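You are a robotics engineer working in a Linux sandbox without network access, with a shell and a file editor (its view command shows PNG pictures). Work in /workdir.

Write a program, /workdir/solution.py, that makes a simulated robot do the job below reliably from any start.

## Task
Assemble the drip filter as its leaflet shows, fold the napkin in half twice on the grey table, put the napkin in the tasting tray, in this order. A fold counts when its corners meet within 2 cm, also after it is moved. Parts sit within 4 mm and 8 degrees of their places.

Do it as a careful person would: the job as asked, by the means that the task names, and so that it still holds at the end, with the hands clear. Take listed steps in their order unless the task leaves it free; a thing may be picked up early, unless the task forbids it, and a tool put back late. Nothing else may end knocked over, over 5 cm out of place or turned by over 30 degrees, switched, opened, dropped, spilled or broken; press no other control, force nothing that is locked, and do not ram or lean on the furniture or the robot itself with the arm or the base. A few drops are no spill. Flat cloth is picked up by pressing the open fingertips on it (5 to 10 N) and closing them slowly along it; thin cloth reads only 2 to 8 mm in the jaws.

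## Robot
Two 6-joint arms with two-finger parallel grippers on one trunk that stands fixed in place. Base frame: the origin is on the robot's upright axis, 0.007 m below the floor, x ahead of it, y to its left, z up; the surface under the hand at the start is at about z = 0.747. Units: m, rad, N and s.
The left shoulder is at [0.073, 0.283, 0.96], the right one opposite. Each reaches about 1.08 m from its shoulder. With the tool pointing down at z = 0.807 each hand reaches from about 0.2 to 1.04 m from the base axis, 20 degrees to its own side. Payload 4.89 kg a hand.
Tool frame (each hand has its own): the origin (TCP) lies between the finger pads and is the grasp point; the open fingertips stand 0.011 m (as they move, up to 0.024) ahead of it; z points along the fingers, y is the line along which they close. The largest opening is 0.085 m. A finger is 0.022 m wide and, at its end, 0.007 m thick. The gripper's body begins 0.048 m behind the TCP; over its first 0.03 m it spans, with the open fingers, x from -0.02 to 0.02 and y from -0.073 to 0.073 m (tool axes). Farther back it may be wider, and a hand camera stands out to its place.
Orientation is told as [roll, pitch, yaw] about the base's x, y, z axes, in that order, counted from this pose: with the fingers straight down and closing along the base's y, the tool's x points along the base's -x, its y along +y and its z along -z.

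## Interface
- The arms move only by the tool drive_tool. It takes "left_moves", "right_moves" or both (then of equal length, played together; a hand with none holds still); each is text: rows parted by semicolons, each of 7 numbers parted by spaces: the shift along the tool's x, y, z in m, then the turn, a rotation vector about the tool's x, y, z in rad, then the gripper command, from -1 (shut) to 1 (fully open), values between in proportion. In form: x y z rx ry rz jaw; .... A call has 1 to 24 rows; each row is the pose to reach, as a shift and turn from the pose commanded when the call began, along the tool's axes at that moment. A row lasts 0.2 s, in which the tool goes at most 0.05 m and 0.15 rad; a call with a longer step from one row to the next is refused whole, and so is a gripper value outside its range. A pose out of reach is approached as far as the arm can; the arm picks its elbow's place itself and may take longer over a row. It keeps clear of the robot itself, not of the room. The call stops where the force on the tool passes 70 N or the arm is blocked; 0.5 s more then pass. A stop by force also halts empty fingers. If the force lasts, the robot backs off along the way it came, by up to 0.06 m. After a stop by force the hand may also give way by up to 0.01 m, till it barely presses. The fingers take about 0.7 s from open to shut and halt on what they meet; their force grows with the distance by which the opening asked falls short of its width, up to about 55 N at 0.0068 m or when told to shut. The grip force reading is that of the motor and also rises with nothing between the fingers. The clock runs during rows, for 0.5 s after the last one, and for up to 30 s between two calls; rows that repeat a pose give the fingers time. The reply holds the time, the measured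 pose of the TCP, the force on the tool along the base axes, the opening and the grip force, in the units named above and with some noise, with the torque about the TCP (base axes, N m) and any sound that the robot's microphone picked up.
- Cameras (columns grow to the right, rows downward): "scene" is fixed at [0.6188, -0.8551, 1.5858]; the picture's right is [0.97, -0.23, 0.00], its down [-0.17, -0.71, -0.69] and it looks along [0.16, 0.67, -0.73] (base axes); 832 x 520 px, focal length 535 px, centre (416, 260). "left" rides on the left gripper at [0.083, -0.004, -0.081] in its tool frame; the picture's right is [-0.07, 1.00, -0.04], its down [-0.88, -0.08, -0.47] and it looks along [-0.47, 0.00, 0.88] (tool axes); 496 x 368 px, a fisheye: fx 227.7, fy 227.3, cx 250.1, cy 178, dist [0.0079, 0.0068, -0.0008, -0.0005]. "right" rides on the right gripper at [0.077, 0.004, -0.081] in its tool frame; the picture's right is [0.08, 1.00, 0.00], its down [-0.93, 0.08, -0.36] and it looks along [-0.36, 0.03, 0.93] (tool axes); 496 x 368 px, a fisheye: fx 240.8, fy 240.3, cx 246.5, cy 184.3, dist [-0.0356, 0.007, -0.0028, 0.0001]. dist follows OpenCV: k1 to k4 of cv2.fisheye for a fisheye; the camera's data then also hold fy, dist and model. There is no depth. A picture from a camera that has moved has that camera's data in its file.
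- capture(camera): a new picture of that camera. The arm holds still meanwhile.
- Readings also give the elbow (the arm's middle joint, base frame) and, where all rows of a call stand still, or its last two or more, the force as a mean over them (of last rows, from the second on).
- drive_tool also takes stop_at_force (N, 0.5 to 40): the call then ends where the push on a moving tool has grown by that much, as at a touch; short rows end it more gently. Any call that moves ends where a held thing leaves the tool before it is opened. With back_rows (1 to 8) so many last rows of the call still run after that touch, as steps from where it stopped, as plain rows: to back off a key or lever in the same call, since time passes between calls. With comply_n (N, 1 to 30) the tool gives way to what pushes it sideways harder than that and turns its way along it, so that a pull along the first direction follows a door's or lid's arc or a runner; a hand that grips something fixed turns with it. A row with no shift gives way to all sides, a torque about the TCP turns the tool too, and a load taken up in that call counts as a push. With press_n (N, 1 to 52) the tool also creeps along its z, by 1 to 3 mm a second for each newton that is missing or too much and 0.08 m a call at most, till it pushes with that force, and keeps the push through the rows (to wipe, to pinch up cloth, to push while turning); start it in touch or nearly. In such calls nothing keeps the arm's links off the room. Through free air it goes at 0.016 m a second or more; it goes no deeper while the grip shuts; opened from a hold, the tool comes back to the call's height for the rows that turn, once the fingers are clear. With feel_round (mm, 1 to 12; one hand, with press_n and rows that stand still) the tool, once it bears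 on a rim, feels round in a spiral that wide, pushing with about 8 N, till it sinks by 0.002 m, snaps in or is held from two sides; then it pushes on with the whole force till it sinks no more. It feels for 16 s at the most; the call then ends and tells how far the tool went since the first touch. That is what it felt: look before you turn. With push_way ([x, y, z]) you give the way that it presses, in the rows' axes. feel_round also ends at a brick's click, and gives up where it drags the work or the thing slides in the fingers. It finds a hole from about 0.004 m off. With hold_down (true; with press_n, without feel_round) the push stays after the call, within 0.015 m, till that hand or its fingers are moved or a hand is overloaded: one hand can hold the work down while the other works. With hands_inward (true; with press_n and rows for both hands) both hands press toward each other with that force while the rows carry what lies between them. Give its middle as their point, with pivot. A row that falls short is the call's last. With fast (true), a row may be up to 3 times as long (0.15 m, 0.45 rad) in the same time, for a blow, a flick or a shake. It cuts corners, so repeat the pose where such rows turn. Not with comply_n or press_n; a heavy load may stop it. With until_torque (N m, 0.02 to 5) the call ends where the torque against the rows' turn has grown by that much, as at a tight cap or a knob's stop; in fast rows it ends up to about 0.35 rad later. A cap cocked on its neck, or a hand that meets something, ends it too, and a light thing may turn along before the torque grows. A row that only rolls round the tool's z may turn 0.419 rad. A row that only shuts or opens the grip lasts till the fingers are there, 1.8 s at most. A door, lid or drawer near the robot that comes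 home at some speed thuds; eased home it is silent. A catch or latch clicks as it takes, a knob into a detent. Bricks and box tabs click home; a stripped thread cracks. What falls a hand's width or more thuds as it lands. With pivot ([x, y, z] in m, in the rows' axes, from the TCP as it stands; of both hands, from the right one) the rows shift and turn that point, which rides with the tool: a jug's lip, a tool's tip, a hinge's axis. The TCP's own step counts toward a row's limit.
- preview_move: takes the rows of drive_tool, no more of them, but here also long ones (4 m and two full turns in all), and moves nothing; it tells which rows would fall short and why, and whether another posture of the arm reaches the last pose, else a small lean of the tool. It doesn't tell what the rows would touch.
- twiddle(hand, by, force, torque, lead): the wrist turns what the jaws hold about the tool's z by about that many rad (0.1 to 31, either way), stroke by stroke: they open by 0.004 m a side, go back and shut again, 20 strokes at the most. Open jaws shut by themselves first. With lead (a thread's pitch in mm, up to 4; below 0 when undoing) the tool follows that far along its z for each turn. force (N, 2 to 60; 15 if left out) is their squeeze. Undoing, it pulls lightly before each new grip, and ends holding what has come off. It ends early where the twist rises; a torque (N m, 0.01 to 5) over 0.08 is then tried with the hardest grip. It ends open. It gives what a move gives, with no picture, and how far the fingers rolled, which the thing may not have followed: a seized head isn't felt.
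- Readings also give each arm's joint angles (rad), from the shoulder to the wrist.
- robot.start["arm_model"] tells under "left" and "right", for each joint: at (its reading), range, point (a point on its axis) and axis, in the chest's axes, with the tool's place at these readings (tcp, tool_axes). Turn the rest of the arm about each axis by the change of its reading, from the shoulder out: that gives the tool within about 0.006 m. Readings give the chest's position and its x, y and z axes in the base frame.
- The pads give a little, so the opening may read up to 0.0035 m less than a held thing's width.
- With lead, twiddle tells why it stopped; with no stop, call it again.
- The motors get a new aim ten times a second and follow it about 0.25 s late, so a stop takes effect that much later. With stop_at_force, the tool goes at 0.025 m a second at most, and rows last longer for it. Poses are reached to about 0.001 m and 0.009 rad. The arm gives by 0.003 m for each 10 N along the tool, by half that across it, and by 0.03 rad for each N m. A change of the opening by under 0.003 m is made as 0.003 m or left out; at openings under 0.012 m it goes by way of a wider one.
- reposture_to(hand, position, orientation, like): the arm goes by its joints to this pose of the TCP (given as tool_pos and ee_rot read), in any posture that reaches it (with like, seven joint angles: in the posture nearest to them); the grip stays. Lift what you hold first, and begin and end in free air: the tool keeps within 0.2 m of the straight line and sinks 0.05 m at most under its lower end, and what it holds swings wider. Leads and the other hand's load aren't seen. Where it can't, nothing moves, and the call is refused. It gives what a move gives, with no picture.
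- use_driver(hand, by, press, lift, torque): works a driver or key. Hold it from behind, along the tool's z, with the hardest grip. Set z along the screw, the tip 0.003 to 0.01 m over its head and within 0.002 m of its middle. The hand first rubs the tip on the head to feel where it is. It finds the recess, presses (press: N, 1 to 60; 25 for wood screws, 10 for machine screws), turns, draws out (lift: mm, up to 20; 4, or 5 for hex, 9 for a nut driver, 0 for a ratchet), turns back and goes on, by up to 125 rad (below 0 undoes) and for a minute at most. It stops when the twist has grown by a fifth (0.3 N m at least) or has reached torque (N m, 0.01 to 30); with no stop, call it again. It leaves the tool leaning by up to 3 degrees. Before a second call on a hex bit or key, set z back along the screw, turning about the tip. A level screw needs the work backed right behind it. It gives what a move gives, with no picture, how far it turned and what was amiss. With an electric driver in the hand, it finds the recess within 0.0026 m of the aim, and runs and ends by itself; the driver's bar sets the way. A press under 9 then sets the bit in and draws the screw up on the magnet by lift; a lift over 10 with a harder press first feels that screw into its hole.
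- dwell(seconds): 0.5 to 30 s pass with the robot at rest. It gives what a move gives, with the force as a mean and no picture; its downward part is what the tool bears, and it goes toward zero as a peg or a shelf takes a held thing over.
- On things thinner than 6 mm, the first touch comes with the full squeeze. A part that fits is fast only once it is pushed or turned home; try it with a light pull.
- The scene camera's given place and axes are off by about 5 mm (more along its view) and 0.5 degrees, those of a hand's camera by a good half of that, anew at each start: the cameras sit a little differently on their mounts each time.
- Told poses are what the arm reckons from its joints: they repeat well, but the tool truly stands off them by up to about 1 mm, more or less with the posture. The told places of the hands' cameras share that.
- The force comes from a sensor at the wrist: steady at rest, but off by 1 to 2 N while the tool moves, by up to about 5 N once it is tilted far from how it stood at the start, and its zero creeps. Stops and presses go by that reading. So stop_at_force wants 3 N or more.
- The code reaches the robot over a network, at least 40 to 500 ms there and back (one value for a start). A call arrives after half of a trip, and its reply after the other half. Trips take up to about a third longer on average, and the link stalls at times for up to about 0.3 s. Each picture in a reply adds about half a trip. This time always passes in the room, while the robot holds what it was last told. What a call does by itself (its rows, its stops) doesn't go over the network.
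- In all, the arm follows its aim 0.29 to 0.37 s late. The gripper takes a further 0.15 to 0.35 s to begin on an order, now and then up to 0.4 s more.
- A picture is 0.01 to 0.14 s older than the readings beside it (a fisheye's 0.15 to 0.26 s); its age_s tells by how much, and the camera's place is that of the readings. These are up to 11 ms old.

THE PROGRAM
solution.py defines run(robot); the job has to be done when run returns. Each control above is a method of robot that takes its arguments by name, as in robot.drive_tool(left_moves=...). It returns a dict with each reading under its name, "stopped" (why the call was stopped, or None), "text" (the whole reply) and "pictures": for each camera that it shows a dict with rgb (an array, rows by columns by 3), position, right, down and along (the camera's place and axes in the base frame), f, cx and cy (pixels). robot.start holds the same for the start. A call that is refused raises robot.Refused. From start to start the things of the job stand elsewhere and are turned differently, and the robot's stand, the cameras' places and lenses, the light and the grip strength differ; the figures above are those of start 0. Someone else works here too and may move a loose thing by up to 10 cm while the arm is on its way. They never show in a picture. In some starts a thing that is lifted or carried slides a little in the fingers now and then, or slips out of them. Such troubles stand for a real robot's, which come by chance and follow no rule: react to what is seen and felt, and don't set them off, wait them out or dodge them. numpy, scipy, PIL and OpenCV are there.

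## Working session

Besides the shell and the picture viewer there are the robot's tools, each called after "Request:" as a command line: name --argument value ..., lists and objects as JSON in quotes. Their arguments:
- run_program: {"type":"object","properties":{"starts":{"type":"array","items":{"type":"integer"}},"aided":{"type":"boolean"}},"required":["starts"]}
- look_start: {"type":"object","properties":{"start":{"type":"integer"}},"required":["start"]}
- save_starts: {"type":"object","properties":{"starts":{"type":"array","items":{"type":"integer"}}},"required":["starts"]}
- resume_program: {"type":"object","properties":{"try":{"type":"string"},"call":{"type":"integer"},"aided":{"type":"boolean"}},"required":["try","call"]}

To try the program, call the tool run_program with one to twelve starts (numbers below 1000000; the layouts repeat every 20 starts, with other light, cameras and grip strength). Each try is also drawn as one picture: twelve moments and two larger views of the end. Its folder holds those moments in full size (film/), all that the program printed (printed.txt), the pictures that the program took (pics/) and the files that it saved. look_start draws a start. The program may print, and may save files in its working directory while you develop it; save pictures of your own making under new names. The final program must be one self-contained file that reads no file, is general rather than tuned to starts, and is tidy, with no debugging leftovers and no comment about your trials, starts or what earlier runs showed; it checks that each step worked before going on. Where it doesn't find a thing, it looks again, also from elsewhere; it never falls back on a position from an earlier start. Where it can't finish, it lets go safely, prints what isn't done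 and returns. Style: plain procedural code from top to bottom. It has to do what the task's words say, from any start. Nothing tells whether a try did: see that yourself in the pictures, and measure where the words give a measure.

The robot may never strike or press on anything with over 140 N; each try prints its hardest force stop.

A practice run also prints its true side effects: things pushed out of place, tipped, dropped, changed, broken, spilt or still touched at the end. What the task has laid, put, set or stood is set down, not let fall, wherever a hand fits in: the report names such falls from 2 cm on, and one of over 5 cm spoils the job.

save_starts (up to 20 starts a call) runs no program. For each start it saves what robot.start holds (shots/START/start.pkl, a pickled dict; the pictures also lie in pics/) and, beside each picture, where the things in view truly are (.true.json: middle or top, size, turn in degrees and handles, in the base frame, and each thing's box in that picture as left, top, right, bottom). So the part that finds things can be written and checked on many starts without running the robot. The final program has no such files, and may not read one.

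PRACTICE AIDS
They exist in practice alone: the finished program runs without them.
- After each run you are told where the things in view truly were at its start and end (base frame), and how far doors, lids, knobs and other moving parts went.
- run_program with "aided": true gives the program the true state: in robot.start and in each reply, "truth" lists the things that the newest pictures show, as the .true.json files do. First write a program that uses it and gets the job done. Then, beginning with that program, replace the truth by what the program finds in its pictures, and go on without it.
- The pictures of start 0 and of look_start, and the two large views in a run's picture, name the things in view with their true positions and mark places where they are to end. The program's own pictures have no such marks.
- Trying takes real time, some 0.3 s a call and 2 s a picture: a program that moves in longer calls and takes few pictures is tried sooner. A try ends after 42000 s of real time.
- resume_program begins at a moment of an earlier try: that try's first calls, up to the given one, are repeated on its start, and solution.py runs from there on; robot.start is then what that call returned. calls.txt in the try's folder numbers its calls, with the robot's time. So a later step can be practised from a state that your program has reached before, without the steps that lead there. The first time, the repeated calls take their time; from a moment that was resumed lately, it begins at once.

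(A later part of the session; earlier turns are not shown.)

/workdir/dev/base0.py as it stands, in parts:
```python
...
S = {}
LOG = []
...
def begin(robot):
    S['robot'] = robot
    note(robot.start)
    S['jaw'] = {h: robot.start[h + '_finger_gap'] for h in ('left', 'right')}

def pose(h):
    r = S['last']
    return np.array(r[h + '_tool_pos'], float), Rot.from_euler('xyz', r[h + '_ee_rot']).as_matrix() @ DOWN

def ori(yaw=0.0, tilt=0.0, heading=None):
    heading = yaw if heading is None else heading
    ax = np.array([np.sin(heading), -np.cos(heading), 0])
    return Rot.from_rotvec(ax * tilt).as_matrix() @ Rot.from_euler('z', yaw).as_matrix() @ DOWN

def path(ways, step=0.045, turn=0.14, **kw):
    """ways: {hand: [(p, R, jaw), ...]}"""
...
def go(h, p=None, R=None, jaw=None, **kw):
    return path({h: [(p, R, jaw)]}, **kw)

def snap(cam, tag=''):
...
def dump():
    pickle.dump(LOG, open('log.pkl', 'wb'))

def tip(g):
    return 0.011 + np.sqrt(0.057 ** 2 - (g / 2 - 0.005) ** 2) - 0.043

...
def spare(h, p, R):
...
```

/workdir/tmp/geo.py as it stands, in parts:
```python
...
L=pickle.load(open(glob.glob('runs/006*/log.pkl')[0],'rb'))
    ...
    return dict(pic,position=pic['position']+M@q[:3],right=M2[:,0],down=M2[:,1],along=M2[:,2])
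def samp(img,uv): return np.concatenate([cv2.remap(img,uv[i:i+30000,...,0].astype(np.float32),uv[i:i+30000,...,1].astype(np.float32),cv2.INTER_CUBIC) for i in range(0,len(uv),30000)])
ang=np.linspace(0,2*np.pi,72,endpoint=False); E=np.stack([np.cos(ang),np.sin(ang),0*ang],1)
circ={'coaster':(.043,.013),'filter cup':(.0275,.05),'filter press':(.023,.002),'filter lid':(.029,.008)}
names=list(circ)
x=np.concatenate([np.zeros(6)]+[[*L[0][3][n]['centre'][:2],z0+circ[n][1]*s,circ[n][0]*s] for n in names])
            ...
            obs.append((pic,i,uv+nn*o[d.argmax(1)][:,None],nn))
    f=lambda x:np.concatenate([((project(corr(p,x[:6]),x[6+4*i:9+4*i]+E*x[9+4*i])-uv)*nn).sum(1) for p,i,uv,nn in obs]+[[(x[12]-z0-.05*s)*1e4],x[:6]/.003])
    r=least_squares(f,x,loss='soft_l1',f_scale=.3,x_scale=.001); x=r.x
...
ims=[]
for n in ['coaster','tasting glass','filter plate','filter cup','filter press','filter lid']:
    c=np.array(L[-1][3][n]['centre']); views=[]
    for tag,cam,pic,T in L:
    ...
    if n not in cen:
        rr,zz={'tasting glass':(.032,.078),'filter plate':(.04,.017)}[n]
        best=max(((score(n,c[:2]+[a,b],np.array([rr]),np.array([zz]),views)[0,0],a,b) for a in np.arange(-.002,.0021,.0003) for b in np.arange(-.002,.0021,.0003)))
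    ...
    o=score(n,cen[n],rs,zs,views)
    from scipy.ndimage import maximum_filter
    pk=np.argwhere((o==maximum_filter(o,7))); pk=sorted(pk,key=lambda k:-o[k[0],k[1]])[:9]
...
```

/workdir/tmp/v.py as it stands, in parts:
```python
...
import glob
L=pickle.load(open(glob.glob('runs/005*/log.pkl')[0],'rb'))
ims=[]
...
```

```bash
cd /workdir
sed -i 's#runs/005#runs/006#; s/s=1.045; z0=0.7305/s=1.025; z0=0.744/' tmp/geo.py
python3 - <<'E'
t=open('tmp/geo.py').read()
t=t.replace("def samp(img,uv): return cv2.remap(img,uv[...,0].astype(np.float32),uv[...,1].astype(np.float32),cv2.INTER_CUBIC)",
"def samp(img,uv): return np.concatenate([cv2.remap(img,uv[i:i+30000,...,0].astype(np.float32),uv[i:i+30000,...,1].astype(np.float32),cv2.INTER_CUBIC) for i in range(0,len(uv),30000)])")
t=t.replace("+[[(x[8]-z0-.013*s)*1e4]])","+[[(x[12]-z0-.05*s)*1e4],x[:6]/.003])")
open('tmp/geo.py','w').write(t)
E
python3 tmp/geo.py
```

```text
62 0.3938683181101367 [ 0.001   0.0001 -0.0011 -0.0048 -0.0023  0.0034]
63 0.3790702511507482 [ 0.001  -0.0001 -0.0011 -0.0056 -0.0022  0.0032]
63 0.33989002875657354 [ 0.001  -0.0005 -0.0009 -0.0065 -0.0021  0.0032]
63 0.3140729416894762 [ 0.001  -0.0005 -0.0008 -0.0063 -0.0021  0.0032]
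63 0.26734918840221666 [ 0.0009 -0.0005 -0.0008 -0.0063 -0.002   0.0032]
63 0.2825450325148649 [ 0.0009 -0.0005 -0.0008 -0.0066 -0.002   0.0033]
[[0.7818 0.3269 0.0124 0.0441]
 [0.629  0.3612 0.0512 0.0247]
 [0.8797 0.4384 0.0011 0.0209]
 [0.6945 0.2425 0.0108 0.0278]]
coaster 1 [(42.5, 13.5, 2.7), (43.8, 11.8, 2.7), (42.0, 11.5, 2.7), (36.8, 26.2, 2.6), (39.3, 21.0, 2.5), (37.5, 24.0, 2.5), (42.5, 9.0, 2.5), (36.3, 30.8, 2.5), (33.0, 34.2, 2.4)]
tasting glass (np.float64(29.403671741485596), np.float64(9.99999999999994e-05), np.float64(0.0003999999999999993))
tasting glass 10 [(28.5, 77.5, 3.2), (32.0, 1.2, 3.1), (32.0, 13.5, 3.0), (32.0, 77.8, 3.0), (28.5, 13.8, 2.7), (30.5, 16.5, 2.7), (30.0, 5.8, 2.6), (32.3, 72.5, 2.6), (32.0, 69.8, 2.6)]
filter plate (np.float64(7.332258224487305), np.float64(-0.0005000000000000004), np.float64(9.99999999999994e-05))
filter plate 1 [(39.3, 12.2, 7.8), (40.0, 16.8, 7.3), (38.3, 6.0, 6.9), (3.5, 14.5, 6.6), (37.0, 17.0, 6.5), (3.8, 1.2, 6.4), (3.5, 20.5, 6.4), (5.8, 14.0, 6.2), (8.5, 1.0, 6.1)]
filter cup 11 [(24.3, 49.8, 8.9), (27.8, 49.8, 6.7), (26.3, 46.0, 6.3), (2.3, 18.5, 5.8), (4.5, 20.0, 5.5), (3.3, 16.5, 5.5), (2.3, 11.8, 5.5), (2.0, 21.8, 5.4), (2.0, 24.0, 5.4)]
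filter press 10 [(3.0, 37.8, 5.9), (2.0, 0.2, 5.6), (20.3, 2.8, 5.6), (8.0, 3.0, 5.4), (3.3, 3.3, 5.4), (12.8, 3.3, 5.4), (14.8, 2.5, 5.4), (14.3, 1.2, 5.3), (12.3, 8.0, 5.3)]
filter lid 23 [(8.8, 25.2, 9.2), (27.3, 10.5, 8.8), (8.0, 11.8, 7.8), (15.8, 29.0, 3.2), (18.8, 24.8, 3.0), (20.0, 23.0, 3.0), (2.0, 16.5, 2.7), (19.5, 34.5, 2.7), (36.8, 34.8, 2.4)]
```

```bash
cd /workdir; python3 - <<'E'
t=open('tmp/geo.py').read()
t=t.replace("c=np.array(L[-1][3][n]['centre'])","c=np.array(L[0][3][n]['centre'])").replace("'filter press':(.023,.002),'filter lid':(.029,.008)","'filter lid':(.0273,.0105)").replace("'filter plate':(.04,.017)}","'filter plate':(.04,.017),'filter press':(.023,.003)}")
t=t.replace("    from scipy.ndimage import maximum_filter","    ims.append(cv2.resize(np.pad((255*(o-o.min())/np.ptp(o)).astype(np.uint8),((0,340-len(o)),(0,2)))[::-1],None,fx=1.5,fy=1.5))\n    from scipy.ndimage import maximum_filter")
t+="cv2.imwrite('tmp/a.png',np.hstack(ims))\n"
open('tmp/geo.py','w').write(t)
E
python3 tmp/geo.py | tail -9
```

```text
coaster 22 [(43.0, 12.2, 6.8), (33.8, 10.8, 5.9), (32.5, 7.5, 5.2), (42.5, 0.0, 4.9), (43.0, 1.5, 4.9), (36.3, 20.8, 3.7), (31.3, 22.8, 3.6), (27.0, 24.2, 3.6), (32.8, 24.8, 3.5)]
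tasting glass (np.float64(29.43470597267151), np.float64(9.99999999999994e-05), np.float64(0.0003999999999999993))
tasting glass 10 [(28.5, 77.5, 3.2), (32.0, 1.2, 3.1), (32.0, 13.5, 3.0), (32.0, 77.8, 3.0), (28.5, 13.8, 2.7), (30.8, 16.2, 2.7), (30.0, 5.8, 2.6), (32.3, 72.5, 2.6), (2.0, 83.0, 2.6)]
filter plate (np.float64(98.17265748977661), np.float64(0.0003999999999999993), np.float64(9.99999999999994e-05))
filter plate 14 [(37.0, 16.2, 7.5), (38.8, 13.2, 7.5), (29.5, 10.2, 7.3), (40.0, 16.2, 7.2), (30.8, 8.2, 6.6), (28.5, 7.0, 6.6), (6.0, 7.5, 6.5), (15.0, 7.5, 6.5), (10.8, 7.2, 6.5)]
filter cup 11 [(24.3, 49.8, 8.9), (27.8, 49.8, 6.7), (26.3, 46.0, 6.3), (2.3, 18.5, 5.8), (4.5, 20.2, 5.5), (3.3, 16.5, 5.5), (2.0, 24.2, 5.5), (2.3, 11.8, 5.4), (2.0, 21.8, 5.4)]
filter press (np.float64(65.74544095993042), np.float64(-0.00020000000000000052), np.float64(9.99999999999994e-05))
filter press 10 [(4.5, 35.5, 7.2), (23.3, 3.0, 6.8), (17.3, 2.8, 6.4), (6.3, 38.8, 6.1), (15.0, 3.5, 5.7), (12.8, 2.8, 5.7), (10.5, 3.0, 5.6), (5.3, 2.5, 5.5), (13.3, 10.0, 5.4)]
filter lid 23 [(8.8, 25.2, 9.2), (27.3, 10.5, 8.8), (8.0, 11.8, 7.8), (15.8, 28.8, 3.2), (18.8, 24.5, 3.0), (2.0, 16.8, 2.7), (19.5, 34.2, 2.7), (19.3, 33.0, 2.7), (36.8, 34.8, 2.4)]
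```

View /workdir/tmp/a.png

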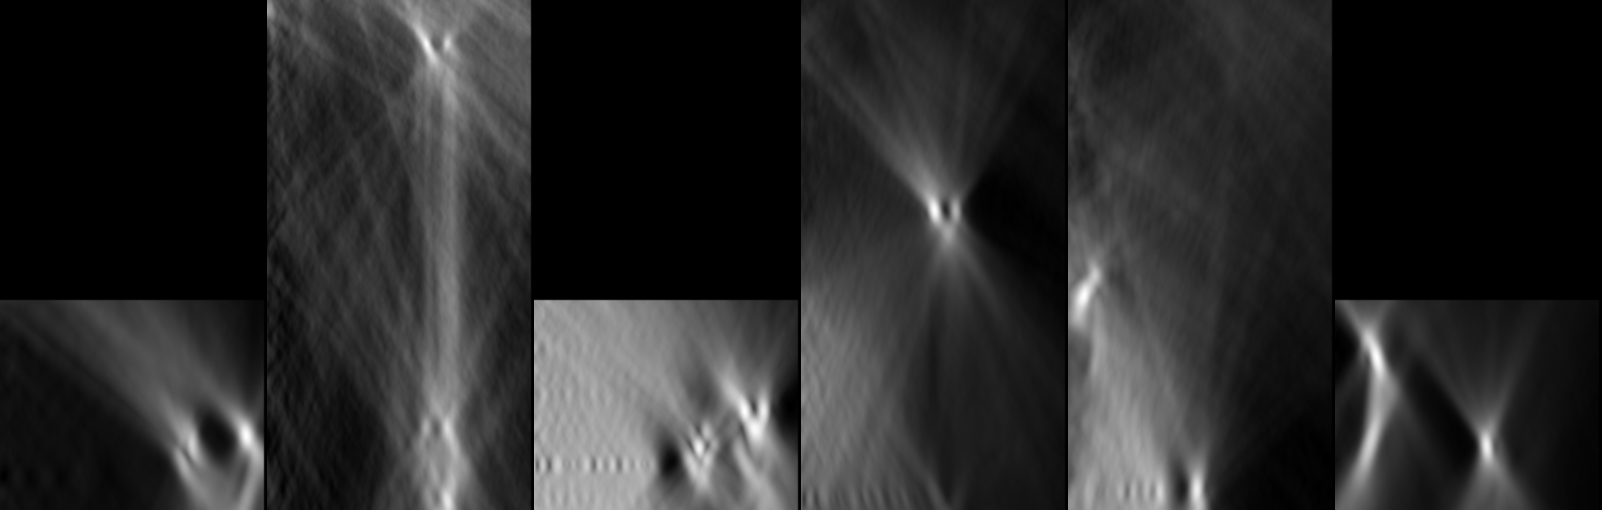

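```bash
cd /workdir
cat > dev/e6.py <<'E'
def run(robot):
    begin(robot)
    T = dict(S['truth'])
    z0 = T['grey table']['top'][2]
    a = np.radians(T['grey table']['yaw'] + 90)
    V = np.array([np.cos(a), np.sin(a), 0]); U = np.array([-V[1], V[0], 0]); Z = np.array([0, 0, 1.0])
    O = np.array(T['grey table']['top']) - 0.34 * V
    W = lambda u, d, z: O + u * U + d * V + z * Z
    def shot(h, tag):
        pic = snap(h, tag); pic['tcp'], pic['R'] = pose(h); pic['gap'] = S['last'][h + '_finger_gap']; pic['hand'] = h
    def view(h, u, d, z, yaw, t=0):
        p = W(u, d, z); R = ori(a + yaw, t); sh = np.array([0.06, 0.42 if h == 'left' else -0.42, p[2]])
        while spare(h, p, R) < 0.015: p += 0.01 * (sh - p)
        go(h, p, R); shot(h, 'survey')
    LOG.append(('start', 'scene', robot.start['pictures']['scene'], T))
    path({'left': [([0.68, 0.22, 1.1], ori(0, -0.15), 0.085)], 'right': [([0.68, -0.38, 1.1], ori(0, -0.15), 0.085)]})
    shot('left', 'over'); shot('right', 'over')
    go('right', [0.45, -0.5, 1.08], ori())
    view('left', 0.36, 0.18, 0.17, 0)
    view('left', 0.14, 0.18, 0.17, 0)
    view('left', 0.30, 0.30, 0.17, -1.5)
    go('left', [0.45, 0.5, 1.08], ori())
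    snap('scene', 'clear')
    view('right', -0.03, 0.26, 0.17, 0)
    view('right', 0.18, 0.30, 0.17, 1.5)
    view('right', 0.22, 0.26, 0.17, 2.9, -0.3)
    dump()
E
cat dev/base0.py dev/e6.py > solution.py
```

```text
(no output)
```

Request:
run_program --starts '[20,21,22,23,24,25,26,27,28,29]' --aided true

```text
start 20: the program ran to its end; ended at 27 s after 18 calls; force stops 0; side effects: none; picture: runs/007_start20/film.png
truly, at the start (base frame, m): coaster middle [0.932, 0.117, 0.753], turned -28.0 degrees; tasting glass middle [0.859, 0.391, 0.785], turned -75.0 degrees; filter plate middle [0.64, 0.238, 0.755], turned 139.0 degrees; filter cup middle [0.915, 0.199, 0.771], turned -176.0 degrees; filter press middle [0.691, 0.343, 0.766], turned 3.0 degrees; filter lid middle [0.594, 0.333, 0.76], turned 37.0 degrees; napkin middle [0.814, -0.053, 0.763], its own corners [[0.787, -0.008, 0.748], [0.835, 0.042, 0.764], [0.899, -0.027, 0.749], [0.724, -0.156, 0.748]], 31% lying open; grey table top [0.942, -0.001, 0.747], turned -78.0 degrees; tasting tray top [0.867, -0.36, 0.752], turned -78.0 degrees; tower lid middle [0.572, 0.465, 0.761], turned -71.0 degrees; drip spreader middle [0.684, 0.545, 0.756], turned -84.0 degrees; water vessel middle [0.606, 0.595, 0.787], turned -111.0 degrees; coffee cylinder middle [0.828, 0.562, 0.776], turned -54.0 degrees
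truly, at the end (base frame, m): coaster middle [0.932, 0.117, 0.753], turned -28.0 degrees; tasting glass middle [0.859, 0.391, 0.785], turned -75.0 degrees; filter plate middle [0.64, 0.238, 0.755], turned 139.0 degrees; filter cup middle [0.915, 0.199, 0.771], turned -176.0 degrees; filter press middle [0.691, 0.343, 0.766], turned 3.0 degrees; filter lid middle [0.594, 0.333, 0.76], turned 37.0 degrees; napkin middle [0.814, -0.053, 0.763], its own corners [[0.787, -0.008, 0.748], [0.835, 0.042, 0.764], [0.899, -0.027, 0.749], [0.724, -0.156, 0.748]], 31% lying open; grey table top [0.942, -0.001, 0.747], turned -78.0 degrees; tasting tray top [0.867, -0.36, 0.752], turned -78.0 degrees; drip filter leaflet middle [1.123, 0.179, 0.881], turned -76.0 degrees; water vessel middle [0.606, 0.595, 0.787], turned -111.0 degrees; tower lid middle [0.572, 0.465, 0.761], turned -71.0 degrees; tower pillar middle [0.589, 0.68, 0.778], turned -99.0 degrees; knurled dome nut middle [0.542, 0.71, 0.758], turned -55.0 degrees; drip spreader middle [0.684, 0.545, 0.756], turned -84.0 degrees; ceramic filter middle [0.678, 0.619, 0.786], turned -95.0 degrees

start 21: the program ran to its end; ended at 28 s after 18 calls; force stops 0; side effects: none; picture: runs/007_start21/film.png
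truly, at the start (base frame, m): coaster middle [0.883, -0.217, 0.745], turned 8.0 degrees; tasting glass middle [0.803, 0.074, 0.78], turned 91.0 degrees; filter plate middle [0.649, -0.033, 0.747], turned 79.0 degrees; filter cup middle [0.793, -0.008, 0.765], turned 93.0 degrees; filter press middle [1.009, -0.011, 0.759], turned 173.0 degrees; filter lid middle [0.739, -0.179, 0.753], turned 1.0 degrees; napkin middle [0.768, -0.386, 0.752], its own corners [[0.743, -0.342, 0.738], [0.806, -0.292, 0.746], [0.874, -0.362, 0.738], [0.673, -0.476, 0.738]], 33% lying open; grey table top [0.897, -0.352, 0.738], turned -99.0 degrees; tasting tray top [0.75, -0.667, 0.742], turned -92.0 degrees; tasting tray middle [0.75, -0.667, 0.751], turned -92.0 degrees; tower lid middle [0.715, 0.188, 0.752], turned -91.0 degrees
truly, at the end (base frame, m): coaster middle [0.883, -0.217, 0.745], turned 8.0 degrees; tasting glass middle [0.803, 0.074, 0.78], turned 91.0 degrees; filter plate middle [0.649, -0.033, 0.747], turned 79.0 degrees; filter cup middle [0.793, -0.008, 0.765], turned 93.0 degrees; filter press middle [1.009, -0.011, 0.759], turned 173.0 degrees; filter lid middle [0.739, -0.179, 0.753], turned 1.0 degrees; napkin middle [0.768, -0.386, 0.752], its own corners [[0.743, -0.342, 0.738], [0.806, -0.292, 0.746], [0.874, -0.362, 0.738], [0.673, -0.476, 0.738]], 33% lying open; grey table top [0.897, -0.352, 0.738], turned -99.0 degrees; tasting tray top [0.75, -0.667, 0.742], turned -92.0 degrees; coffee cylinder middle [0.924, 0.145, 0.767], turned -127.0 degrees; drip filter leaflet middle [1.156, -0.239, 0.877], turned -101.0 degrees; tower lid middle [0.715, 0.188, 0.752], turned -91.0 degrees; drip spreader middle [0.831, 0.258, 0.747], turned -149.0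 degrees; water vessel middle [0.734, 0.363, 0.778], turned -95.0 degrees; knurled dome nut middle [0.738, 0.49, 0.749], turned -96.0 degrees

start 22: the program ran to its end; ended at 31 s after 18 calls; force stops 0; side effects: none; picture: runs/007_start22/film.png
truly, at the start (base frame, m): coaster middle [0.728, 0.262, 0.757], turned 108.0 degrees; tasting glass middle [0.911, 0.255, 0.79], turned 14.0 degrees; filter plate middle [0.698, 0.031, 0.759], turned -64.0 degrees; filter cup middle [0.795, -0.025, 0.776], turned 76.0 degrees; filter press middle [0.748, 0.126, 0.771], turned 48.0 degrees; filter lid middle [0.919, 0.13, 0.764], turned -104.0 degrees; napkin middle [0.893, -0.13, 0.769], its own corners [[0.887, -0.081, 0.75], [0.928, -0.029, 0.762], [0.98, -0.127, 0.75], [0.771, -0.206, 0.75]], 25% lying open; grey table top [1.002, -0.096, 0.75], turned -82.0 degrees; tasting tray top [0.925, -0.434, 0.755], turned -84.0 degrees; tower lid middle [0.699, 0.409, 0.764], turned -33.0 degrees; water vessel middle [0.703, 0.52, 0.786], turned -32.0 degrees; coffee cylinder middle [0.829, 0.41, 0.776], turned -52.0 degrees; drip spreader middle [0.778, 0.475, 0.758], turned -97.0 degrees
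truly, at the end (base frame, m): coaster middle [0.728, 0.262, 0.757], turned 108.0 degrees; tasting glass middle [0.911, 0.255, 0.79], turned 14.0 degrees; filter plate middle [0.698, 0.031, 0.759], turned -64.0 degrees; filter cup middle [0.795, -0.025, 0.776], turned 76.0 degrees; filter press middle [0.748, 0.126, 0.771], turned 48.0 degrees; filter lid middle [0.919, 0.13, 0.764], turned -104.0 degrees; napkin middle [0.893, -0.13, 0.769], its own corners [[0.887, -0.081, 0.75], [0.928, -0.029, 0.762], [0.98, -0.127, 0.75], [0.771, -0.206, 0.75]], 25% lying open; grey table top [1.002, -0.096, 0.75], turned -82.0 degrees; tasting tray top [0.925, -0.434, 0.755], turned -84.0 degrees; drip filter leaflet middle [1.191, 0.07, 0.883], turned -88.0 degrees; coffee cylinder middle [0.829, 0.41, 0.776], turned -52.0 degrees; knurled dome nut middle [0.598, 0.642, 0.761], turned -76.0 degrees; water vessel middle [0.703, 0.52, 0.786], turned -32.0 degrees; tower lid middle [0.699, 0.409, 0.764], turned -33.0 degrees; knurled dome nut middle [0.589, 0.709, 0.761], turned -109.0 degrees; tower pillar middle [0.722, 0.627, 0.779], turned -74.0 degrees

start 23: the program ran to its end; ended at 30 s after 18 calls; force stops 0; side effects: none; picture: runs/007_start23/film.png
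truly, at the start (base frame, m): coaster middle [0.883, 0.086, 0.748], turned -163.0 degrees; tasting glass middle [0.853, 0.232, 0.779], turned -3.0 degrees; filter plate middle [0.986, 0.184, 0.75], turned -174.0 degrees; filter cup middle [0.73, 0.169, 0.766], turned -64.0 degrees; filter press middle [0.776, 0.035, 0.761], turned -130.0 degrees; filter lid middle [0.769, -0.132, 0.756], turned -111.0 degrees; napkin middle [0.809, -0.24, 0.758], its own corners [[0.785, -0.194, 0.743], [0.858, -0.151, 0.743], [0.889, -0.272, 0.743], [0.71, -0.329, 0.743]], 34% lying open; grey table top [0.971, -0.197, 0.742], turned -88.0 degrees; tasting tray top [0.793, -0.54, 0.747], turned -94.0 degrees; tower lid middle [0.669, 0.31, 0.756], turned -65.0 degrees; tasting tray middle [0.793, -0.54, 0.756], turned -94.0 degrees; water vessel middle [0.687, 0.446, 0.779], turned -95.0 degrees; drip spreader middle [0.808, 0.381, 0.752], turned -130.0 degrees
truly, at the end (base frame, m): coaster middle [0.883, 0.086, 0.748], turned -163.0 degrees; tasting glass middle [0.853, 0.232, 0.779], turned -3.0 degrees; filter plate middle [0.986, 0.184, 0.75], turned -174.0 degrees; filter cup middle [0.73, 0.169, 0.766], turned -64.0 degrees; filter press middle [0.776, 0.035, 0.761], turned -130.0 degrees; filter lid middle [0.769, -0.132, 0.756], turned -111.0 degrees; napkin middle [0.809, -0.24, 0.758], its own corners [[0.785, -0.194, 0.743], [0.858, -0.151, 0.743], [0.889, -0.272, 0.743], [0.71, -0.329, 0.743]], 34% lying open; grey table top [0.971, -0.197, 0.742], turned -88.0 degrees; tasting tray top [0.793, -0.54, 0.747], turned -94.0 degrees; drip filter leaflet middle [1.188, -0.033, 0.873], turned -90.0 degrees; coffee cylinder middle [0.928, 0.367, 0.769], turned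 -136.0 degrees; knurled dome nut middle [0.637, 0.617, 0.753], turned -96.0 degrees; tower lid middle [0.669, 0.31, 0.756], turned -65.0 degrees; drip spreader middle [0.808, 0.381, 0.752], turned -130.0 degrees; knurled dome nut middle [0.684, 0.551, 0.753], turned -62.0 degrees; tower pillar middle [0.701, 0.602, 0.774], turned -45.0 degrees

start 24: the program ran to its end; ended at 30 s after 18 calls; force stops 0; side effects: none; picture: runs/007_start24/film.png
truly, at the start (base frame, m): coaster middle [0.909, -0.213, 0.749], turned -79.0 degrees; tasting glass middle [1.021, -0.125, 0.781], turned 57.0 degrees; filter plate middle [0.751, -0.133, 0.751], turned -101.0 degrees; filter cup middle [0.903, 0.064, 0.767], turned 7.0 degrees; filter press middle [0.771, 0.125, 0.762], turned 26.0 degrees; filter lid middle [0.734, -0.001, 0.757], turned -128.0 degrees; napkin middle [0.801, -0.357, 0.76], its own corners [[0.788, -0.31, 0.743], [0.811, -0.283, 0.772], [0.919, -0.416, 0.743], [0.699, -0.447, 0.745]], 32% lying open; grey table top [0.918, -0.332, 0.743], turned -99.0 degrees; tasting tray top [0.656, -0.633, 0.748], turned -92.0 degrees; tasting tray middle [0.656, -0.633, 0.758], turned -92.0 degrees
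truly, at the end (base frame, m): coaster middle [0.909, -0.213, 0.749], turned -79.0 degrees; tasting glass middle [1.021, -0.125, 0.781], turned 57.0 degrees; filter plate middle [0.751, -0.133, 0.751], turned -101.0 degrees; filter cup middle [0.903, 0.064, 0.767], turned 7.0 degrees; filter press middle [0.771, 0.125, 0.762], turned 26.0 degrees; filter lid middle [0.734, -0.001, 0.757], turned -128.0 degrees; napkin middle [0.801, -0.357, 0.76], its own corners [[0.788, -0.31, 0.743], [0.811, -0.283, 0.772], [0.919, -0.416, 0.743], [0.699, -0.447, 0.745]], 32% lying open; grey table top [0.918, -0.332, 0.743], turned -99.0 degrees; tasting tray top [0.656, -0.633, 0.748], turned -92.0 degrees; drip filter leaflet middle [1.184, -0.126, 0.865], turned -97.0 degrees; coffee cylinder middle [0.905, 0.192, 0.772], turned -134.0 degrees; drip spreader middle [0.849, 0.275, 0.751], turned -113.0 degrees; water vessel middle [0.754, 0.376, 0.781], turned -96.0 degrees; knurled dome nut middle [0.755, 0.493, 0.754], turned -105.0 degrees

start 25: the program ran to its end; ended at 28 s after 18 calls; force stops 0; side effects: none; picture: runs/007_start25/film.png
truly, at the start (base frame, m): coaster middle [0.602, 0.319, 0.756], turned 114.0 degrees; tasting glass middle [0.69, 0.415, 0.79], turned 128.0 degrees; filter plate middle [0.683, 0.179, 0.758], turned 26.0 degrees; filter cup middle [0.768, 0.418, 0.775], turned -101.0 degrees; filter press middle [0.568, 0.4, 0.77], turned -44.0 degrees; filter lid middle [0.804, 0.26, 0.764], turned -121.0 degrees; napkin middle [0.875, 0.005, 0.767], its own corners [[0.826, 0.039, 0.75], [0.861, 0.069, 0.797], [0.982, 0.086, 0.75], [0.85, -0.127, 0.75]], 31% lying open; grey table top [0.93, 0.061, 0.749],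 turned -80.0 degrees; tasting tray top [0.871, -0.288, 0.754], turned -82.0 degrees; tower lid middle [0.576, 0.548, 0.763], turned -50.0 degrees; water vessel middle [0.613, 0.655, 0.786], turned -80.0 degrees; drip spreader middle [0.684, 0.62, 0.758], turned -130.0 degrees; coffee cylinder middle [0.808, 0.561, 0.776], turned -88.0 degrees
truly, at the end (base frame, m): coaster middle [0.602, 0.319, 0.756], turned 114.0 degrees; tasting glass middle [0.69, 0.415, 0.79], turned 128.0 degrees; filter plate middle [0.683, 0.179, 0.758], turned 26.0 degrees; filter cup middle [0.768, 0.418, 0.775], turned -101.0 degrees; filter press middle [0.568, 0.4, 0.77], turned -44.0 degrees; filter lid middle [0.804, 0.26, 0.764], turned -121.0 degrees; napkin middle [0.875, 0.005, 0.767], its own corners [[0.826, 0.039, 0.75], [0.861, 0.069, 0.797], [0.982, 0.086, 0.75], [0.85, -0.127, 0.75]], 31% lying open; grey table top [0.93, 0.061, 0.749], turned -80.0 degrees; tasting tray top [0.871, -0.288, 0.754], turned -82.0 degrees; tower lid middle [0.576, 0.548, 0.763], turned -50.0 degrees; drip filter leaflet middle [1.1, 0.305, 0.888], turned -78.0 degrees; water vessel middle [0.613, 0.655, 0.786], turned -80.0 degrees; knurled dome nut middle [0.495, 0.702, 0.76], turned -25.0 degrees; coffee cylinder middle [0.808, 0.561, 0.776], turned -88.0 degrees; tower pillar middle [0.538, 0.748, 0.779], turned -68.0 degrees; drip spreader middle [0.684, 0.62, 0.758], turned -130.0 degrees

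start 26: the program ran to its end; ended at 29 s after 18 calls; force stops 0; side effects: none; picture: runs/007_start26/film.png
truly, at the start (base frame, m): coaster middle [0.782, 0.327, 0.751], turned -177.0 degrees; tasting glass middle [0.908, 0.209, 0.784], turned 79.0 degrees; filter plate middle [0.766, 0.131, 0.753], turned 86.0 degrees; filter cup middle [0.629, 0.361, 0.77], turned -162.0 degrees; filter press middle [0.883, 0.437, 0.764], turned -171.0 degrees; filter lid middle [0.694, 0.242, 0.758], turned -132.0 degrees; napkin middle [0.807, -0.05, 0.758], its own corners [[0.76, -0.012, 0.745], [0.808, 0.048, 0.759], [0.969, -0.019, 0.745], [0.735, -0.173, 0.745]], 39% lying open; grey table top [0.924, 0.029, 0.744], turned -80.0 degrees; tasting tray top [0.833, -0.341, 0.749], turned -91.0 degrees; drip spreader middle [0.686, 0.577, 0.753], turned -133.0 degrees; coffee cylinder middle [0.822, 0.571, 0.771], turned -113.0 degrees; tower lid middle [0.555, 0.589, 0.758], turned -23.0 degrees; water vessel middle [0.631, 0.637, 0.781], turned -90.0 degrees; ceramic filter middle [0.713, 0.67, 0.78], turned -69.0 degrees; drip flask middle [0.798, 0.679, 0.777], turned -23.0 degrees; tower pillar middle [0.612, 0.73, 0.773], turned -53.0 degrees
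truly, at the end (base frame, m): coaster middle [0.782, 0.327, 0.751], turned -177.0 degrees; tasting glass middle [0.908, 0.209, 0.784], turned 79.0 degrees; filter plate middle [0.766, 0.131, 0.753], turned 86.0 degrees; filter cup middle [0.629, 0.361, 0.77], turned -162.0 degrees; filter press middle [0.883, 0.437, 0.764], turned -171.0 degrees; filter lid middle [0.694, 0.242, 0.758], turned -132.0 degrees; napkin middle [0.807, -0.05, 0.758], its own corners [[0.76, -0.012, 0.745], [0.808, 0.048, 0.759], [0.969, -0.019, 0.745], [0.735, -0.173, 0.745]], 39% lying open; grey table top [0.924, 0.029, 0.744], turned -80.0 degrees; tasting tray top [0.833, -0.341, 0.749], turned -91.0 degrees; tower lid middle [0.555, 0.589, 0.758], turned -23.0 degrees; drip filter leaflet middle [1.104, 0.295, 0.878], turned -81.0 degrees; knurled dome nut middle [0.494, 0.683, 0.755], turned -33.0 degrees; water vessel middle [0.631, 0.637, 0.781], turned -90.0 degrees; tower pillar middle [0.555, 0.733, 0.773], turned -80.0 degrees; coffee cylinder middle [0.822, 0.571, 0.771], turned -113.0 degrees; drip spreader middle [0.686, 0.577, 0.753], turned -133.0 degrees

start 27: the program ran to its end; ended at 23 s after 18 calls; force stops 0; side effects: none; picture: runs/007_start27/film.png
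truly, at the start (base frame, m): coaster middle [0.887, 0.068, 0.749], turned -96.0 degrees; tasting glass middle [0.992, 0.063, 0.782], turned -115.0 degrees; filter plate middle [0.845, -0.058, 0.751], turned -69.0 degrees; filter cup middle [0.641, -0.002, 0.768], turned -54.0 degrees; filter press middle [0.789, 0.074, 0.763], turned -126.0 degrees; filter lid middle [0.67, 0.193, 0.757], turned -100.0 degrees; napkin middle [0.755, -0.27, 0.757], its own corners [[0.723, -0.227, 0.744], [0.793, -0.176, 0.744], [0.845, -0.302, 0.749], [0.653, -0.339, 0.744]], 35% lying open; grey table top [0.885, -0.265, 0.743], turned -100.0 degrees; tasting tray top [0.646, -0.56, 0.748], turned -99.0 degrees; tasting tray middle [0.646, -0.56, 0.756], turned -99.0 degrees; tower lid middle [0.76, 0.336, 0.757], turned -131.0 degrees
truly, at the end (base frame, m): coaster middle [0.887, 0.068, 0.749], turned -96.0 degrees; tasting glass middle [0.992, 0.063, 0.782], turned -115.0 degrees; filter plate middle [0.845, -0.058, 0.751], turned -69.0 degrees; filter cup middle [0.641, -0.002, 0.768], turned -54.0 degrees; filter press middle [0.789, 0.074, 0.763], turned -126.0 degrees; filter lid middle [0.67, 0.193, 0.757], turned -100.0 degrees; napkin middle [0.755, -0.27, 0.757], its own corners [[0.723, -0.227, 0.744], [0.793, -0.176, 0.744], [0.845, -0.302, 0.749], [0.653, -0.339, 0.744]], 35% lying open; grey table top [0.885, -0.265, 0.743], turned -100.0 degrees; tasting tray top [0.646, -0.56, 0.748], turned -99.0 degrees; drip filter leaflet middle [1.129, -0.054, 0.884], turned -99.0 degrees; coffee cylinder middle [0.981, 0.29, 0.772], turned -42.0 degrees; drip spreader middle [0.843, 0.328, 0.752], turned -81.0 degrees; tower lid middle [0.76, 0.336, 0.757], turned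 -131.0 degrees; water vessel middle [0.735, 0.453, 0.778], turned -80.0 degrees

start 28: the program ran to its end; ended at 31 s after 18 calls; force stops 0; side effects: none; picture: runs/007_start28/film.png
truly, at the start (base frame, m): coaster middle [0.87, -0.084, 0.737], turned -170.0 degrees; tasting glass middle [0.897, 0.194, 0.771], turned 92.0 degrees; filter plate middle [0.758, 0.037, 0.739], turned 176.0 degrees; filter cup middle [0.624, -0.071, 0.757], turned -123.0 degrees; filter press middle [0.622, 0.123, 0.751], turned 31.0 degrees; filter lid middle [0.748, 0.16, 0.745], turned 164.0 degrees; napkin middle [0.846, -0.248, 0.745], its own corners [[0.805, -0.215, 0.731], [0.923, -0.154, 0.732], [0.969, -0.21, 0.744], [0.789, -0.362, 0.731]], 36% lying open; grey table top [0.915, -0.223, 0.731], turned -93.0 degrees; tasting tray top [0.747, -0.554, 0.736], turned -90.0 degrees; tower lid middle [0.641, 0.379, 0.745], turned -107.0 degrees; tasting tray middle [0.747, -0.554, 0.744], turned -90.0 degrees; water vessel middle [0.701, 0.45, 0.767], turned -76.0 degrees; drip spreader middle [0.804, 0.374, 0.739], turned -100.0 degrees
truly, at the end (base frame, m): coaster middle [0.87, -0.084, 0.737], turned -170.0 degrees; tasting glass middle [0.897, 0.194, 0.771], turned 92.0 degrees; filter plate middle [0.758, 0.037, 0.739], turned 176.0 degrees; filter cup middle [0.624, -0.071, 0.757], turned -123.0 degrees; filter press middle [0.622, 0.123, 0.751], turned 31.0 degrees; filter lid middle [0.748, 0.16, 0.745], turned 164.0 degrees; napkin middle [0.846, -0.248, 0.745], its own corners [[0.805, -0.215, 0.731], [0.923, -0.154, 0.732], [0.969, -0.21, 0.744], [0.789, -0.362, 0.731]], 36% lying open; grey table top [0.915, -0.223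, 0.731], turned -93.0 degrees; tasting tray top [0.747, -0.554, 0.736], turned -90.0 degrees; drip filter leaflet middle [1.071, -0.116, 0.867], turned -94.0 degrees; coffee cylinder middle [0.909, 0.356, 0.758], turned -134.0 degrees; water vessel middle [0.701, 0.45, 0.767], turned -76.0 degrees; tower pillar middle [0.704, 0.515, 0.762], turned -136.0 degrees; drip spreader middle [0.804, 0.374, 0.739], turned -100.0 degrees; tower lid middle [0.641, 0.379, 0.745], turned -107.0 degrees; knurled dome nut middle [0.682, 0.63, 0.742], turned -83.0 degrees

start 29: the program ran to its end; ended at 32 s after 18 calls; force stops 0; side effects: none; picture: runs/007_start29/film.png
truly, at the start (base frame, m): coaster middle [0.875, -0.255, 0.751], turned -77.0 degrees; tasting glass middle [0.711, -0.055, 0.786], turned -39.0 degrees; filter plate middle [0.736, 0.079, 0.753], turned 61.0 degrees; filter cup middle [1.019, -0.054, 0.771], turned 35.0 degrees; filter press middle [0.87, 0.056, 0.765], turned -28.0 degrees; filter lid middle [0.906, -0.072, 0.759], turned 73.0 degrees; napkin middle [0.789, -0.362, 0.762], its own corners [[0.765, -0.308, 0.745], [0.816, -0.262, 0.76], [0.824, -0.298, 0.767], [0.719, -0.485, 0.745]], 28% lying open; grey table top [0.893, -0.369, 0.744], turned -103.0 degrees; tasting tray top [0.673, -0.663, 0.749], turned -103.0 degrees; tasting tray middle [0.673, -0.663, 0.758], turned -103.0 degrees
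truly, at the end (base frame, m): coaster middle [0.875, -0.255, 0.751], turned -77.0 degrees; tasting glass middle [0.711, -0.055, 0.786], turned -39.0 degrees; filter plate middle [0.736, 0.079, 0.753], turned 61.0 degrees; filter cup middle [1.019, -0.054, 0.771], turned 35.0 degrees; filter press middle [0.87, 0.056, 0.765], turned -28.0 degrees; filter lid middle [0.906, -0.072, 0.759], turned 73.0 degrees; napkin middle [0.789, -0.362, 0.762], its own corners [[0.765, -0.308, 0.745], [0.816, -0.262, 0.76], [0.824, -0.298, 0.767], [0.719, -0.485, 0.745]], 28% lying open; grey table top [0.893, -0.369, 0.744], turned -103.0 degrees; tasting tray top [0.673, -0.663, 0.749], turned -103.0 degrees; drip filter leaflet middle [1.173, -0.272, 0.872], turned -101.0 degrees; coffee cylinder middle [0.958, 0.215, 0.773], turned -114.0 degrees; tower lid middle [0.761, 0.205, 0.758], turned -77.0 degrees; drip spreader middle [0.885, 0.238, 0.754], turned -81.0 degrees
```

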